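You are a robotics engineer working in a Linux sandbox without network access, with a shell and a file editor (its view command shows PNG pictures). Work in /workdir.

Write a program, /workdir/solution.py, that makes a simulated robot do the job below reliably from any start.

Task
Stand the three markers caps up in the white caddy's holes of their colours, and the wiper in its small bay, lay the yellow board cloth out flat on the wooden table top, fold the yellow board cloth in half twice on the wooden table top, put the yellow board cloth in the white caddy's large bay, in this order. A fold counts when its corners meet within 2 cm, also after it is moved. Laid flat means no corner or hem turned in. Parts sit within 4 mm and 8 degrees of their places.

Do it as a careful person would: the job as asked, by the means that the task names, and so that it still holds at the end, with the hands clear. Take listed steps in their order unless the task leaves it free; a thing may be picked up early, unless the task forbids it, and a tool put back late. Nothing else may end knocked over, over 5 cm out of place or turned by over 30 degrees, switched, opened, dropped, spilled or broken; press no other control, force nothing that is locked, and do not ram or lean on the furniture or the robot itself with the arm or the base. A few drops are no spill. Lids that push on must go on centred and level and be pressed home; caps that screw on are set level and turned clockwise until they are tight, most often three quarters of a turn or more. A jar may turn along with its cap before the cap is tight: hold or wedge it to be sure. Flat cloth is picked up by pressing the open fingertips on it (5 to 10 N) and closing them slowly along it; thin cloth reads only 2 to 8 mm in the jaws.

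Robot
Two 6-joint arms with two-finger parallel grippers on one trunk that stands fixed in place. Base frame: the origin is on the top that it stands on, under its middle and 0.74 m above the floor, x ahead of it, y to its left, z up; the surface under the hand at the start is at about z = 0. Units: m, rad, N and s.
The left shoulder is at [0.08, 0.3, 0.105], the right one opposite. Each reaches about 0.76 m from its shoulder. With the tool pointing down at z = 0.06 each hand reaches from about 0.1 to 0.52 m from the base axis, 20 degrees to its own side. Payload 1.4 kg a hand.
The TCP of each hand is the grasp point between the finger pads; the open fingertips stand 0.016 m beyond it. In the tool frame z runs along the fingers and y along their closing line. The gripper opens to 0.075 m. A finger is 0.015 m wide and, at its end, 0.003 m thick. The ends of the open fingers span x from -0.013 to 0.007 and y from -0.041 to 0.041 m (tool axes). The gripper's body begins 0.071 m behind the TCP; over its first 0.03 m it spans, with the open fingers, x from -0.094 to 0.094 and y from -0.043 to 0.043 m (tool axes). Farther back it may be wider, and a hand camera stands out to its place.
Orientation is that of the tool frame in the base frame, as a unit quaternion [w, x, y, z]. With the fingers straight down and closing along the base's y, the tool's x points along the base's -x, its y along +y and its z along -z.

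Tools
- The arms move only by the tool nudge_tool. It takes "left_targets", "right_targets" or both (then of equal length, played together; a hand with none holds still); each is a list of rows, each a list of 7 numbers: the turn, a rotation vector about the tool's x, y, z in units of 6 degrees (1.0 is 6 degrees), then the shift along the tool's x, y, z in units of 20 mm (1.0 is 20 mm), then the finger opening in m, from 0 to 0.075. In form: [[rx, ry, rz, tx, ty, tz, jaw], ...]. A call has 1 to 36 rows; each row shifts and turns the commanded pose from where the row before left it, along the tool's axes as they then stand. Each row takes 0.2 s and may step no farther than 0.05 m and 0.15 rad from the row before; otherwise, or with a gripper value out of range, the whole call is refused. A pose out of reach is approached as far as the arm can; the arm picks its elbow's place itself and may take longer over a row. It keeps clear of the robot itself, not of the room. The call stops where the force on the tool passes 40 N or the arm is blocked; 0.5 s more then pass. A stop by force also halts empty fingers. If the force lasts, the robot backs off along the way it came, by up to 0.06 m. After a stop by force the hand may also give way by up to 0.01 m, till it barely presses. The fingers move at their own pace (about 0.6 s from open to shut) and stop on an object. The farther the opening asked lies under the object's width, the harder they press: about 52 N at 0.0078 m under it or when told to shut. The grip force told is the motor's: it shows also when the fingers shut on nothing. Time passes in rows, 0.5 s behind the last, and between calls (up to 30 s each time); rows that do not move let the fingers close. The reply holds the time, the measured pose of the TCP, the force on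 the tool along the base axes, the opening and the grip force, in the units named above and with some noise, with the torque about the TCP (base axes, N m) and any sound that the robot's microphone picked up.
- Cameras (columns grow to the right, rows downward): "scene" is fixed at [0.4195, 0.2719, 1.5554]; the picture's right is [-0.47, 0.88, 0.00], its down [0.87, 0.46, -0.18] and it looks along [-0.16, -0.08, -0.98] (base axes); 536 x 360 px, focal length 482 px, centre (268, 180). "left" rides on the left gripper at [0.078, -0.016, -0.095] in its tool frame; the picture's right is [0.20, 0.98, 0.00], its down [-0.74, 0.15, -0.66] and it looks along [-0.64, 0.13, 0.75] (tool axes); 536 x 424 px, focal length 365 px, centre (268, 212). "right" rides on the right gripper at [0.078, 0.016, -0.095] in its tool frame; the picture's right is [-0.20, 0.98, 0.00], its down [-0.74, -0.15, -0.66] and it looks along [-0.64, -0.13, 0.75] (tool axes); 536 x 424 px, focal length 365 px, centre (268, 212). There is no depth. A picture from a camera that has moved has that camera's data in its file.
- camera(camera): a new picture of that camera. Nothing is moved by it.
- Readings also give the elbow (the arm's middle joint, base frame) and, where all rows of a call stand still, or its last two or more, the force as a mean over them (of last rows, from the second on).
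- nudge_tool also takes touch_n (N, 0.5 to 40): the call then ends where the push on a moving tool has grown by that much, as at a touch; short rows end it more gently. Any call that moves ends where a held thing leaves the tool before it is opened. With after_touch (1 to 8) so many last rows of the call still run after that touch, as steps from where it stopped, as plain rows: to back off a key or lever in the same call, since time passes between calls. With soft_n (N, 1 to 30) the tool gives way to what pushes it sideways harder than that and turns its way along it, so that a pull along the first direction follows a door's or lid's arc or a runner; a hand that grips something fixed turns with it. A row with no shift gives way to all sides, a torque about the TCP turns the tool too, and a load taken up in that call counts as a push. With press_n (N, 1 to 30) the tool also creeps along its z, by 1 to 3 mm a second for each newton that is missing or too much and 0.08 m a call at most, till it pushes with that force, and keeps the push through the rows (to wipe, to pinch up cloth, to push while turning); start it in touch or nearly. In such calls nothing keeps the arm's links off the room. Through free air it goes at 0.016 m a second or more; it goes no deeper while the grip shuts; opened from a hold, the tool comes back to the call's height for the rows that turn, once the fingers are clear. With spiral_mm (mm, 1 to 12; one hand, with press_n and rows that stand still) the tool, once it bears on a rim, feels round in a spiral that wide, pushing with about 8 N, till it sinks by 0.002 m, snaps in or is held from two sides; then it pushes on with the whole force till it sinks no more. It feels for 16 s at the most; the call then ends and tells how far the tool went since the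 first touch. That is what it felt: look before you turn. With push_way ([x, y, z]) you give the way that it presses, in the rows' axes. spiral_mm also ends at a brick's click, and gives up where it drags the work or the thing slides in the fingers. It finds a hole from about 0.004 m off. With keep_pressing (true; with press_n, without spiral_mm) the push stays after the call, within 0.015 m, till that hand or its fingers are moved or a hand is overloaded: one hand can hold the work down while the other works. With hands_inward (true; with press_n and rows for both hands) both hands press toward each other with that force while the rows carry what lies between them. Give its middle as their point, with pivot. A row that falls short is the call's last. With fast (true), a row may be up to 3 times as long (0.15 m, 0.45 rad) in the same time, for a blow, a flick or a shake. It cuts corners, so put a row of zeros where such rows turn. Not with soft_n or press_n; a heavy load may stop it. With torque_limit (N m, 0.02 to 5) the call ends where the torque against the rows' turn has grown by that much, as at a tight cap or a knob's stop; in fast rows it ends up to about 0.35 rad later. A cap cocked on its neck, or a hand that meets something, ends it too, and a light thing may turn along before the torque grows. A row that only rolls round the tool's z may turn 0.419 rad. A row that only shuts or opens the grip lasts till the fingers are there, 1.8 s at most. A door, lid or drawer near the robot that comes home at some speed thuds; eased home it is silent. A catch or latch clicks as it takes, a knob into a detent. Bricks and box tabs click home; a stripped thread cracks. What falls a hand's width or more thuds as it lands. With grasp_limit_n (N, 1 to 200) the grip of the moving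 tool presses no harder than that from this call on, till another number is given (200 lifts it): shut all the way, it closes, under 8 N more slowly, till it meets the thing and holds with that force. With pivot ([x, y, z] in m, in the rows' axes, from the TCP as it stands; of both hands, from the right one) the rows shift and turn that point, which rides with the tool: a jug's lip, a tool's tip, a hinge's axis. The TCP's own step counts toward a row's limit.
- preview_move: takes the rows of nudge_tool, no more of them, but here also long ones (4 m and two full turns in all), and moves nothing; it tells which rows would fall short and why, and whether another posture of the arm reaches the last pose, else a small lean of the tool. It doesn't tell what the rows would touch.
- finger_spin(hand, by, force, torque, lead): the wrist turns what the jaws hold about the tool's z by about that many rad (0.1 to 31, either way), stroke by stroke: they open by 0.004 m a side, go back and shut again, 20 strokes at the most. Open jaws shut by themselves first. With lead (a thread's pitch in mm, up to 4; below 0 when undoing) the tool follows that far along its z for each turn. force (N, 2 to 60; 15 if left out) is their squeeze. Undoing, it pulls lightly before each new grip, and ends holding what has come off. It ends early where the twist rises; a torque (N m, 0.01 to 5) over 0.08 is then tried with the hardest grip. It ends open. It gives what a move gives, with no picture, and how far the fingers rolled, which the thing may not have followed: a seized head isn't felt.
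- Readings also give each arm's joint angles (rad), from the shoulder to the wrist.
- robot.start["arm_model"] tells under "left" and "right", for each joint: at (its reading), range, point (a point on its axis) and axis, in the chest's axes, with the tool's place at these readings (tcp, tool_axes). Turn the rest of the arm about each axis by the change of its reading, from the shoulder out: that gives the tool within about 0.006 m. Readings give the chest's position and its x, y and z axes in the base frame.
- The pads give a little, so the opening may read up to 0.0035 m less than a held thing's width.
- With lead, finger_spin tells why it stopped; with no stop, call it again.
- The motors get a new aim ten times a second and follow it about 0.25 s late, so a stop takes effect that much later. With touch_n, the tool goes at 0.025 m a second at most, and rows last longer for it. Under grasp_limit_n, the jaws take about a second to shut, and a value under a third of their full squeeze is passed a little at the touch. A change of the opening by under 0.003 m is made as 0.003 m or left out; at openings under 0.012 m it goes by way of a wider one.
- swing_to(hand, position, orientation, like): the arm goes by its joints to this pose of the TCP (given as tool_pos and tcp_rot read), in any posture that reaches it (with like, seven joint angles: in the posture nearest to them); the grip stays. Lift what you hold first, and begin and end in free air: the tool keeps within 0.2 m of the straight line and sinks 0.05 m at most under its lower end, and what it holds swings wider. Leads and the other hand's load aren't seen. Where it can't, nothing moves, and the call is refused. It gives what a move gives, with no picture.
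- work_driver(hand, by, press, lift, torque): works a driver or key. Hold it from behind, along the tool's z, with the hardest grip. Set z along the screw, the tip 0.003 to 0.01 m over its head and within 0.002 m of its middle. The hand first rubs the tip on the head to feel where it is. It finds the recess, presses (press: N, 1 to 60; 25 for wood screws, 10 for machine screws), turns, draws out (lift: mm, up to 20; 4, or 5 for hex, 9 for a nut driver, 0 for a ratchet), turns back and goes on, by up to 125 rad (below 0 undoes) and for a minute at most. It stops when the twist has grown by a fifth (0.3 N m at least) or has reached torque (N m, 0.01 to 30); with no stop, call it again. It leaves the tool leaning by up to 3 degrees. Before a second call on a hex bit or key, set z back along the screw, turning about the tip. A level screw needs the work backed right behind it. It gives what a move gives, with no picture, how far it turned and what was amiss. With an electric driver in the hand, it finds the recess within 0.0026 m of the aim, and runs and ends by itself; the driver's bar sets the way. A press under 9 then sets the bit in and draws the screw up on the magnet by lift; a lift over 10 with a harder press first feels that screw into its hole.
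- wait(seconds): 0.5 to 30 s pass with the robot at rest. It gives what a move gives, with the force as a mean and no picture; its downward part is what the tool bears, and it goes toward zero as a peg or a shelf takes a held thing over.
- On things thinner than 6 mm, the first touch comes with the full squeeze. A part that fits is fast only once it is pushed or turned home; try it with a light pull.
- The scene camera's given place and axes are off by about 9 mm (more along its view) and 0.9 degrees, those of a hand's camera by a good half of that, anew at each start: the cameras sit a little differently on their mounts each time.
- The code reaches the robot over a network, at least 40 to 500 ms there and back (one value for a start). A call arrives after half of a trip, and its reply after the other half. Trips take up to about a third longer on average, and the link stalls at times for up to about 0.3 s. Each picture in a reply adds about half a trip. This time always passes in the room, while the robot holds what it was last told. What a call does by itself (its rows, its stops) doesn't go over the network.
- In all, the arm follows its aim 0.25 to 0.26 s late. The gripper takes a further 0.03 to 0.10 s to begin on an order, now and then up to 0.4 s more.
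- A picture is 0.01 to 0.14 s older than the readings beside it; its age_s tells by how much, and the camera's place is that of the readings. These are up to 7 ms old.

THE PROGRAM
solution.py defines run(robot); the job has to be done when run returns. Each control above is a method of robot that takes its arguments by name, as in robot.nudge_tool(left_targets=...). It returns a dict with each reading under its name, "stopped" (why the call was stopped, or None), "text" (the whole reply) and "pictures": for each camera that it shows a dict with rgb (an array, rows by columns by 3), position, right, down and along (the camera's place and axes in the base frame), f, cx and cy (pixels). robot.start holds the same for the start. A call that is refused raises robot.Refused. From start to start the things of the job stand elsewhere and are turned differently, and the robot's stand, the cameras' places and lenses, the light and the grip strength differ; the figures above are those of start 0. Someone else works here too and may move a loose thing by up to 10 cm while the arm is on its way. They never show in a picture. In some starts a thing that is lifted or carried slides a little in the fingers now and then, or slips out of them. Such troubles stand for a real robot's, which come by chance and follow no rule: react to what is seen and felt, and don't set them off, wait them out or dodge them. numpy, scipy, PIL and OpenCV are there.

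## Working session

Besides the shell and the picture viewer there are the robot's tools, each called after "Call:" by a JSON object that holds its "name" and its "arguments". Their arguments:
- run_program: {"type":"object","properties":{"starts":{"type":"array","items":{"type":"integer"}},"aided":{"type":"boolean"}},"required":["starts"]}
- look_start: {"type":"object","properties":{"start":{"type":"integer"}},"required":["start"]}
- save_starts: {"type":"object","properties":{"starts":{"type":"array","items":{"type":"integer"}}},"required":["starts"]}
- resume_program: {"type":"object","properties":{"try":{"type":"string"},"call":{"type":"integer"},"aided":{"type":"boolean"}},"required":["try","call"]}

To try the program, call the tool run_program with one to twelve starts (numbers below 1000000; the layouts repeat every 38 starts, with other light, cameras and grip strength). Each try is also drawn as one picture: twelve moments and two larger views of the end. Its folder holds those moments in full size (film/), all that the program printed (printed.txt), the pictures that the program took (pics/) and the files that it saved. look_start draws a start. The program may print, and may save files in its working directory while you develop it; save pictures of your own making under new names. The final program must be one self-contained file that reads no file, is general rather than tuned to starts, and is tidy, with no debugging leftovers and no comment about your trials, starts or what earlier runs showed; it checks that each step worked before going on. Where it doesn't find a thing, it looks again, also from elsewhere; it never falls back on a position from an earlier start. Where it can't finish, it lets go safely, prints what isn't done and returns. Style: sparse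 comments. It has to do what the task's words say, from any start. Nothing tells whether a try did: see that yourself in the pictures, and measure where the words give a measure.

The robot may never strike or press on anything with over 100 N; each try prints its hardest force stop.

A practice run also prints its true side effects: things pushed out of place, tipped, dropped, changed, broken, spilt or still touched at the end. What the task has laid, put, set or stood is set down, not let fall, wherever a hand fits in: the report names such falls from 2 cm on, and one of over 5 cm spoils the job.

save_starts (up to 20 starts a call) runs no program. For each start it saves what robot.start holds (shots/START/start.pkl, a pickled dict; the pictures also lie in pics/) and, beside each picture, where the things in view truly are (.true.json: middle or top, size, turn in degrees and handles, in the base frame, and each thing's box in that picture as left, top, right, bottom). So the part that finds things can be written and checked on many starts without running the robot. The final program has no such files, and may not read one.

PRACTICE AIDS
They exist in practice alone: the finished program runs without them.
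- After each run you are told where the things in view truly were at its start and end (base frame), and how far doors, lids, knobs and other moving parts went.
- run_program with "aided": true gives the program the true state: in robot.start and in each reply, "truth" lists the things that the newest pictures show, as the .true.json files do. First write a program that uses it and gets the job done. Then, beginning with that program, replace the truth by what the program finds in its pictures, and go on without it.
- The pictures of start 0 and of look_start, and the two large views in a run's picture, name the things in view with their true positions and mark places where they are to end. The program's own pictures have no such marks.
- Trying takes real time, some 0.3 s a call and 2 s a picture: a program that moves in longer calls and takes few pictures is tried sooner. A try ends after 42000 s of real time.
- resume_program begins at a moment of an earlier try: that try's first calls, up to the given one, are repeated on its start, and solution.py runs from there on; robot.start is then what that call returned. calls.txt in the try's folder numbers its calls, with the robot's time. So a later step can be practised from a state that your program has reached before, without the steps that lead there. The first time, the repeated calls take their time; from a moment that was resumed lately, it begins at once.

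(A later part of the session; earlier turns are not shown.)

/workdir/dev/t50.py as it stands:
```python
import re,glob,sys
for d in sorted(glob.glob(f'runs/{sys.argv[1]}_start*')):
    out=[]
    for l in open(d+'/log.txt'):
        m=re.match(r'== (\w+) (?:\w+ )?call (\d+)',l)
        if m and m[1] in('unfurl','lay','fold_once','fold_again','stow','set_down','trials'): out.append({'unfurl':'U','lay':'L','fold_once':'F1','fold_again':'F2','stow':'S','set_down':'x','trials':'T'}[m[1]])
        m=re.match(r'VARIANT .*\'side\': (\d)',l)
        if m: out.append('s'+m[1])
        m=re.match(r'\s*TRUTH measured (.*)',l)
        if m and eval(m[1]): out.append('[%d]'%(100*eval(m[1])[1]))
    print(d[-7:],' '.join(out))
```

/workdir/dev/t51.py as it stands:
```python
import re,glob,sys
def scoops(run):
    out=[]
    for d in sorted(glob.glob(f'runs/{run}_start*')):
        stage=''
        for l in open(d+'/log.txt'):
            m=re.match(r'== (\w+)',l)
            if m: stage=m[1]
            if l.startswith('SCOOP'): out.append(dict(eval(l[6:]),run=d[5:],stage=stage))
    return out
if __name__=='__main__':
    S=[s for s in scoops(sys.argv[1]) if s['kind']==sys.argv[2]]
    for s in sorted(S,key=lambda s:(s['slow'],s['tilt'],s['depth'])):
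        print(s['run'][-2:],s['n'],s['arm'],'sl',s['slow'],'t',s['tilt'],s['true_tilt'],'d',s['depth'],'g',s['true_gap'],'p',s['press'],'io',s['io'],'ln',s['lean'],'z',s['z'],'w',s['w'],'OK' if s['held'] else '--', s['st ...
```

```bash
cd /workdir; python dev/t51.py 058 two; python dev/t51.py 058 job | grep -- "--\|fold_a"; grep -A1 "PEEK" runs/058*/log.txt | grep "TRUTH\|PEEK" | sed 's/runs.058_start//; s/log.txt//' | cut -c1-130
```

```text
46 367 l sl 0 t 4.0 4.3 d 20 g 8.3 p 5 io -0.02 ln 0 z -1.1 w 1.7 OK 
49 489 l sl 0 t 4.0 4.0 d 24 g 7.9 p 5 io 0.18 ln 0 z 0.4 w 2.4 OK 
47 471 l sl 0 t 5.5 5.6 d 20 g 5.4 p 5 io 0.04 ln 0 z 1.0 w 2.3 OK 
49 504 r sl 0 t 5.5 5.8 d 28 g 5.1 p 12 io 0.56 ln 0 z -0.5 w 2.2 OK 
46 367 r sl 0 t 7.0 7.0 d 20 g 9.2 p 5 io 0.54 ln 0 z 1.7 w 0.0 -- 
47 471 r sl 0 t 7.0 6.9 d 20 g 10.5 p 5 io 0.57 ln 0 z -0.4 w 2.0 OK 
47 506 r sl 0 t 7.0 6.8 d 24 g 8.6 p 12 io -0.82 ln 37 z -0.7 w 2.6 OK 
46 398 r sl 0 t 7.0 7.1 d 28 g 10.1 p 5 io 0.55 ln 0 z 2.3 w 0.0 -- 
47 506 l sl 0 t 9.0 8.1 d 20 g 10.3 p 12 io -0.93 ln 21 z 1.1 w 1.7 OK 
46 412 r sl 0 t 9.0 8.9 d 24 g 7.3 p 5 io -0.73 ln 36 z 4.5 w 1.7 OK 
49 489 r sl 0 t 9.0 8.9 d 24 g 9.7 p 5 io 0.55 ln 0 z 0.5 w 0.0 -- 
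49 504 l sl 0 t 9.0 8.7 d 24 g 5.7 p 12 io -0.97 ln 16 z 1.5 w 1.6 OK 
46 398 l sl 0 t 9.0 8.8 d 28 g 4.9 p 5 io -0.94 ln 16 z 1.7 w 2.0 OK 
47 489 r sl 5 t 4.0 3.2 d 20 g 13.0 p 12 io -0.75 ln 38 z 1.3 w 2.0 OK 
47 489 l sl 5 t 5.5 5.1 d 24 g 2.5 p 12 io -0.97 ln 16 z 0.6 w 2.3 OK 
46 383 l sl 5 t 5.5 5.2 d 28 g 9.2 p 12 io -0.97 ln 16 z -0.3 w 2.0 OK 
47 522 r sl 5 t 5.5 5.3 d 28 g 10.3 p 5 io 0.62 ln 0 z -0.1 w 2.6 OK 
49 525 r sl 5 t 5.5 4.8 d 28 g 7.5 p 5 io -0.77 ln 22 z 44.3 w 0.0 -- 
53 464 l sl 5 t 7.0 6.9 d 20 g 8.7 p 5 io -0.94 ln 16 z 0.7 w 2.6 OK 
53 448 l sl 5 t 9.0 8.9 d 20 g 7.1 p 12 io 0.08 ln 0 z 0.6 w 1.9 OK 
53 448 r sl 5 t 9.0 8.9 d 24 g 6.6 p 12 io 0.46 ln 4 z 3.5 w 0.0 -- 
46 383 r sl 5 t 9.0 9.5 d 28 g 9.9 p 12 io 0.56 ln 0 z 3.1 w 0.0 -- 
53 464 r sl 5 t 9.0 8.7 d 28 g 4.6 p 5 io 0.46 ln 4 z 3.8 w 1.5 OK 
52 468 l sl 0 t 3.5 3.4 d 15 g 3.8 p 6 io 0.87 ln 16 z 4.3 w 0.0 -- spread
56 406 r sl 0 t 3.5 3.5 d 15 g 3.9 p 12 io 0.13 ln 17 z 4.1 w 0.4 -- spread
56 413 r sl 0 t 3.5 3.2 d 19 g 5.9 p 12 io 0.12 ln 16 z 4.1 w 0.4 -- spread
49 454 r sl 0 t 3.5 3.7 d 20 g 4.2 p 12 io 0.36 ln 17 z 4.0 w 0.0 -- fold_o
46 436 l sl 0 t 7.0 7.0 d 24 g 5.4 p 6 io -0.06 ln 0 z -0.1 w 2.3 OK fold_a
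47 548 l sl 0 t 7.0 7.2 d 28 g 5.6 p 6 io 0.2 ln 0 z 2.2 w 2.0 OK fold_a
56 448 r sl 5 t 3.5 3.6 d 20 g 5.0 p 12 io 0.37 ln 17 z 4.2 w 1.9 -- fold_o
54 432 r sl 5 t 3.5 2.7 d 24 g 10.1 p 5 io -0.84 ln 38 z 0.6 w 0.4 -- spread
51 220 l sl 5 t 4.0 3.8 d 28 g 8.7 p 5 io -1.0 ln 0 z 3.7 w 0.0 -- unfurl
46/:PEEK l 369
46/-  TRUTH peek [[[474, 34, 5], [469, 23, 1], [457, 315, 2], [429, 281, 33]], 0.5, 0.062]
46/:PEEK l 385
46/-  TRUTH peek [[[474, 37, 10], [466, 25, 1], [469, 313, 1], [435, 293, 40]], 0.5, 0.061]
46/:PEEK l 400
46/-  TRUTH peek [[[473, 38, 3], [475, 31, 1], [472, 295, 21], [460, 282, 20]], 0.43, 0.062]
46/:PEEK r 414
46/-  TRUTH peek [[[485, 57, 14], [479, 30, 1], [474, 311, 1], [465, 288, 4]], 0.49, 0.049]
47/:PEEK l 473
47/:PEEK r 474
47/-  TRUTH peek [[[488, -8, 34], [483, 228, 59], [507, 219, 61], [493, 0, 45]], 0.4, 0.061]
47/:PEEK l 491
47/:PEEK r 492
47/-  TRUTH peek [[[524, 11, -30], [466, 255, 49], [474, 240, 63], [511, 49, 1]], 0.42, 0.065]
47/:PEEK l 508
47/:PEEK r 509
47/-  TRUTH peek [[[465, 1, 1], [506, 257, -1], [520, 222, 7], [465, 14, 3]], 0.39, 0.043]
47/:PEEK r 524
47/-  TRUTH peek [[[506, -16, -1], [491, 274, 1], [514, 248, -5], [504, -12, 8]], 0.44, 0.059]
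49/:PEEK l 491
49/-  TRUTH peek [[[473, -32, 1], [466, 216, 59], [475, 192, 73], [410, 16, 9]], 0.41, 0.073]
49/:PEEK l 506
49/:PEEK r 507
49/-  TRUTH peek [[[464, -11, 48], [475, 253, 1], [473, 249, 33], [412, 36, 17]], 0.42, 0.054]
53/:PEEK l 450
53/-  TRUTH peek [[[489, -16, 3], [467, -28, 1], [465, 263, 4], [443, 242, 44]], 0.5, 0.055]
53/:PEEK l 466
53/:PEEK r 467
53/-  TRUTH peek [[[488, 11, 54], [465, -2, 50], [480, 256, 4], [437, 234, 53]], 0.43, 0.069]
```

```bash
cd /workdir; for s in 46 47 49 53; do echo s$s; sed -n '/== trials two/,$p' runs/058_start$s/log.txt | grep "TRUTH hover\|SCOOP\|TRUTH peek\|left behind\|TRUTH halfway\|==\|TRUTH meas" | sed "s/SCOOP {'kind': '[a-z]*', //; s/'//g; s/, follow.*lean/ lean/; s/  */ /g; s/, /,/g" | cut -c1-125 | head -24; done; python dev/show.py 058_start46 0.75 369 385 400 414 && cp view/a.png view/b1.png; python dev/show.py 058_start47 0.75 473 474 491 492 && cp view/a.png view/b2.png;  python dev/show.py 058_start53 0.75 450 466 467 && cp view/a.png view/b3.png; python - <<'E'
import cv2,numpy as np
ims=[cv2.imread(f'view/b{k}.png') for k in (1,2,3)]; w=max(i.shape[1] for i in ims)
cv2.imwrite('view/a.png',np.vstack([np.pad(i,((0,0),(0,w-i.shape[1]),(0,0))) for i in ims]))
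E
```

```text
s46
== trials two call 358 09:31:53
 TRUTH hover [[[473,24,5],[469,17,1],[454,306,1],[447,299,3]],0.5,0.02]
arm: l,n: 367,depth: 20,gap: 9,tilt: 4.0,press: 5,slow: 0 lean: 0,true_tilt: 4.3,true_gap: 8.3,z: -1.1,w: 1.7,held: True}
arm: r,n: 367,depth: 20,gap: 9,tilt: 7.0,press: 5,slow: 0 lean: 0,true_tilt: 7.0,true_gap: 9.2,z: 1.7,w: 0.0,held: False}
 TRUTH peek [[[474,34,5],[469,23,1],[457,315,2],[429,281,33]],0.5,0.062]
 TRUTH hover [[[474,34,5],[469,23,1],[458,316,2],[443,309,3]],0.51,0.022]
arm: l,n: 383,depth: 28,gap: 9,tilt: 5.5,press: 12,slow: 5 lean: 16,true_tilt: 5.2,true_gap: 9.2,z: -0.3,w: 2.0,held: True}
arm: r,n: 383,depth: 28,gap: 9,tilt: 9.0,press: 12,slow: 5 lean: 0,true_tilt: 9.5,true_gap: 9.9,z: 3.1,w: 0.0,held: False}
 TRUTH peek [[[474,37,10],[466,25,1],[469,313,1],[435,293,40]],0.5,0.061]
 TRUTH hover [[[476,25,5],[470,16,1],[468,310,1],[452,294,3]],0.51,0.023]
arm: l,n: 398,depth: 28,gap: 5,tilt: 9.0,press: 5,slow: 0 lean: 16,true_tilt: 8.8,true_gap: 4.9,z: 1.7,w: 2.0,held: True}
arm: r,n: 398,depth: 28,gap: 9,tilt: 7.0,press: 5,slow: 0 lean: 0,true_tilt: 7.1,true_gap: 10.1,z: 2.3,w: 0.0,held: False}
 TRUTH peek [[[473,38,3],[475,31,1],[472,295,21],[460,282,20]],0.43,0.062]
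 TRUTH hover [[[474,27,5],[474,24,1],[474,300,1],[465,293,3]],0.49,0.023]
arm: r,n: 412,depth: 24,gap: 5,tilt: 9.0,press: 5,slow: 0 lean: 36,true_tilt: 8.9,true_gap: 7.3,z: 4.5,w: 1.7,held: True}
 TRUTH peek [[[485,57,14],[479,30,1],[474,311,1],[465,288,4]],0.49,0.049]
 TRUTH measured [[[488,57,7],[479,28,1],[473,311,1],[467,295,3]],0.49,0.022]
== fold_again call 427 09:38:35
 TRUTH hover [[[488,57,7],[479,28,1],[473,311,1],[467,295,3]],0.49,0.022]
arm: l,n: 436,depth: 24,gap: 6,tilt: 7.0,press: 6,slow: 0 lean: 0,true_tilt: 7.0,true_gap: 5.4,z: -0.1,w: 2.3,held: True}
 TRUTH halfway [[[486,55,6],[476,28,1],[467,146,79],[463,147,88]],0.32,0.12]
 left behind 24.9 cm2
 !! fold_over a layer was left behind
== set_down call 443 09:39:52
s47
== trials two call 462 09:34:15
 TRUTH hover [[[504,-26,1],[492,264,1],[511,255,-6],[500,-27,8]],0.5,0.015]
arm: l,n: 471,depth: 20,gap: 5,tilt: 5.5,press: 5,slow: 0 lean: 0,true_tilt: 5.6,true_gap: 5.4,z: 1.0,w: 2.3,held: True}
arm: r,n: 471,depth: 20,gap: 9,tilt: 7.0,press: 5,slow: 0 lean: 0,true_tilt: 6.9,true_gap: 10.5,z: -0.4,w: 2.0,held: True}
 TRUTH peek [[[488,-8,34],[483,228,59],[507,219,61],[493,0,45]],0.4,0.061]
 TRUTH hover [[[494,-25,5],[497,266,1],[514,259,-4],[502,-24,8]],0.49,0.016]
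arm: l,n: 489,depth: 24,gap: 5,tilt: 5.5,press: 12,slow: 5 lean: 16,true_tilt: 5.1,true_gap: 2.5,z: 0.6,w: 2.3,held: True}
arm: r,n: 489,depth: 20,gap: 9,tilt: 4.0,press: 12,slow: 5 lean: 38,true_tilt: 3.2,true_gap: 13.0,z: 1.3,w: 2.0,held: True}
 TRUTH peek [[[524,11,-30],[466,255,49],[474,240,63],[511,49,1]],0.42,0.065]
 TRUTH hover [[[524,0,-30],[501,264,1],[517,249,-5],[524,16,-17]],0.46,0.023]
arm: l,n: 506,depth: 20,gap: 9,tilt: 9.0,press: 12,slow: 0 lean: 21,true_tilt: 8.1,true_gap: 10.3,z: 1.1,w: 1.7,held: True}
arm: r,n: 506,depth: 24,gap: 9,tilt: 7.0,press: 12,slow: 0 lean: 37,true_tilt: 6.8,true_gap: 8.6,z: -0.7,w: 2.6,held: True}
 TRUTH peek [[[465,1,1],[506,257,-1],[520,222,7],[465,14,3]],0.39,0.043]
 TRUTH hover [[[505,-3,1],[500,274,1],[521,246,-6],[519,12,-2]],0.45,0.022]
arm: r,n: 522,depth: 28,gap: 9,tilt: 5.5,press: 5,slow: 5 lean: 0,true_tilt: 5.3,true_gap: 10.3,z: -0.1,w: 2.6,held: True}
 TRUTH peek [[[506,-16,-1],[491,274,1],[514,248,-5],[504,-12,8]],0.44,0.059]
 TRUTH measured [[[514,-14,-3],[491,274,1],[514,248,-5],[513,-11,5]],0.47,0.02]
== fold_again call 539 09:41:36
 TRUTH hover [[[514,-14,-3],[491,274,1],[514,248,-5],[513,-11,5]],0.47,0.02]
arm: l,n: 548,depth: 28,gap: 6,tilt: 7.0,press: 6,slow: 0 lean: 0,true_tilt: 7.2,true_gap: 5.6,z: 2.2,w: 2.0,held: True}
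 TRUTH halfway [[[501,-5,2],[465,223,44],[485,179,34],[498,-2,9]],0.33,0.115]
 left behind 8.1 cm2
 !! fold_over a layer was left behind
== set_down call 555 09:42:41
s49
== trials two call 480 09:40:25
 TRUTH hover [[[473,-44,1],[466,249,1],[477,250,6],[410,3,7]],0.49,0.017]
arm: l,n: 489,depth: 24,gap: 9,tilt: 4.0,press: 5,slow: 0 lean: 0,true_tilt: 4.0,true_gap: 7.9,z: 0.4,w: 2.4,held: True}
arm: r,n: 489,depth: 24,gap: 9,tilt: 9.0,press: 5,slow: 0 lean: 0,true_tilt: 8.9,true_gap: 9.7,z: 0.5,w: 0.0,held: False}
 TRUTH peek [[[473,-32,1],[466,216,59],[475,192,73],[410,16,9]],0.41,0.073]
 TRUTH hover [[[473,-32,1],[469,257,1],[475,257,11],[410,16,9]],0.48,0.017]
arm: l,n: 504,depth: 24,gap: 5,tilt: 9.0,press: 12,slow: 0 lean: 16,true_tilt: 8.7,true_gap: 5.7,z: 1.5,w: 1.6,held: True}
arm: r,n: 504,depth: 28,gap: 5,tilt: 5.5,press: 12,slow: 0 lean: 0,true_tilt: 5.8,true_gap: 5.1,z: -0.5,w: 2.2,held: True}
 TRUTH peek [[[464,-11,48],[475,253,1],[473,249,33],[412,36,17]],0.42,0.054]
 TRUTH hover [[[466,-39,7],[475,253,1],[479,254,12],[408,20,10]],0.47,0.02]
arm: r,n: 525,depth: 28,gap: 9,tilt: 5.5,press: 5,slow: 5 lean: 22,true_tilt: 4.8,true_gap: 7.5,z: 44.3,w: 0.0,held: False}
== set_down call 528 09:43:11
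== put_back call 531 09:43:15
== set_down call 532 09:43:17
s53
== trials two call 438 09:30:13
 TRUTH hover [[[489,-19,2],[468,-34,1],[465,258,3],[458,243,3]],0.51,0.021]
arm: l,n: 448,depth: 20,gap: 9,tilt: 9.0,press: 12,slow: 5 lean: 0,true_tilt: 8.9,true_gap: 7.1,z: 0.6,w: 1.9,held: True}
arm: r,n: 448,depth: 24,gap: 9,tilt: 9.0,press: 12,slow: 5 lean: 4,true_tilt: 8.9,true_gap: 6.6,z: 3.5,w: 0.0,held: False}
 TRUTH peek [[[489,-16,3],[467,-28,1],[465,263,4],[443,242,44]],0.5,0.055]
 TRUTH hover [[[493,-24,3],[471,-38,1],[466,257,4],[448,258,1]],0.51,0.017]
arm: l,n: 464,depth: 20,gap: 9,tilt: 7.0,press: 5,slow: 5 lean: 16,true_tilt: 6.9,true_gap: 8.7,z: 0.7,w: 2.6,held: True}
arm: r,n: 464,depth: 28,gap: 5,tilt: 9.0,press: 5,slow: 5 lean: 4,true_tilt: 8.7,true_gap: 4.6,z: 3.8,w: 1.5,held: True}
 TRUTH peek [[[488,11,54],[465,-2,50],[480,256,4],[437,234,53]],0.43,0.069]
 TRUTH measured [[[494,-13,2],[463,-34,1],[480,256,2],[467,247,3]],0.49,0.02]
== spread call 490 09:34:43
== unfurl call 490 09:34:43
 TRUTH hover [[[494,-13,2],[463,-34,1],[480,256,2],[467,247,3]],0.49,0.02]
arm: l,n: 499,depth: 28,gap: 7,tilt: 4.0,press: 6,slow: 0 lean: 0,true_tilt: 4.3,true_gap: 6.6,z: 2.5,w: 2.2,held: True}
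 TRUTH hover [[[368,303,1],[268,307,1],[210,69,43],[213,78,35]],0.35,0.059]
arm: l,n: 530,depth: 24,gap: 5,tilt: 3.5,press: 6,slow: 0 lean: 0,true_tilt: 3.5,true_gap: 4.2,z: -0.5,w: 1.9,held: True}
== lay call 530 09:40:44
== put_back call 535 09:41:40
== set_down call 536 09:41:41
```

```bash
cd /workdir; ls; wc -l dev/src/*.py
```

```text
__pycache__
dev
pics
runs
shots
solution.py
start0
view
  230 dev/src/a_base.py
  170 dev/src/b_motion.py
  231 dev/src/c_vision.py
  232 dev/src/d_things.py
   67 dev/src/e_calibration.py
  105 dev/src/f_bench.py
  257 dev/src/g_parts.py
  119 dev/src/h_outline.py
  298 dev/src/i_hands.py
  201 dev/src/j_cloth.py
   20 dev/src/k_main.py
 1930 total
```

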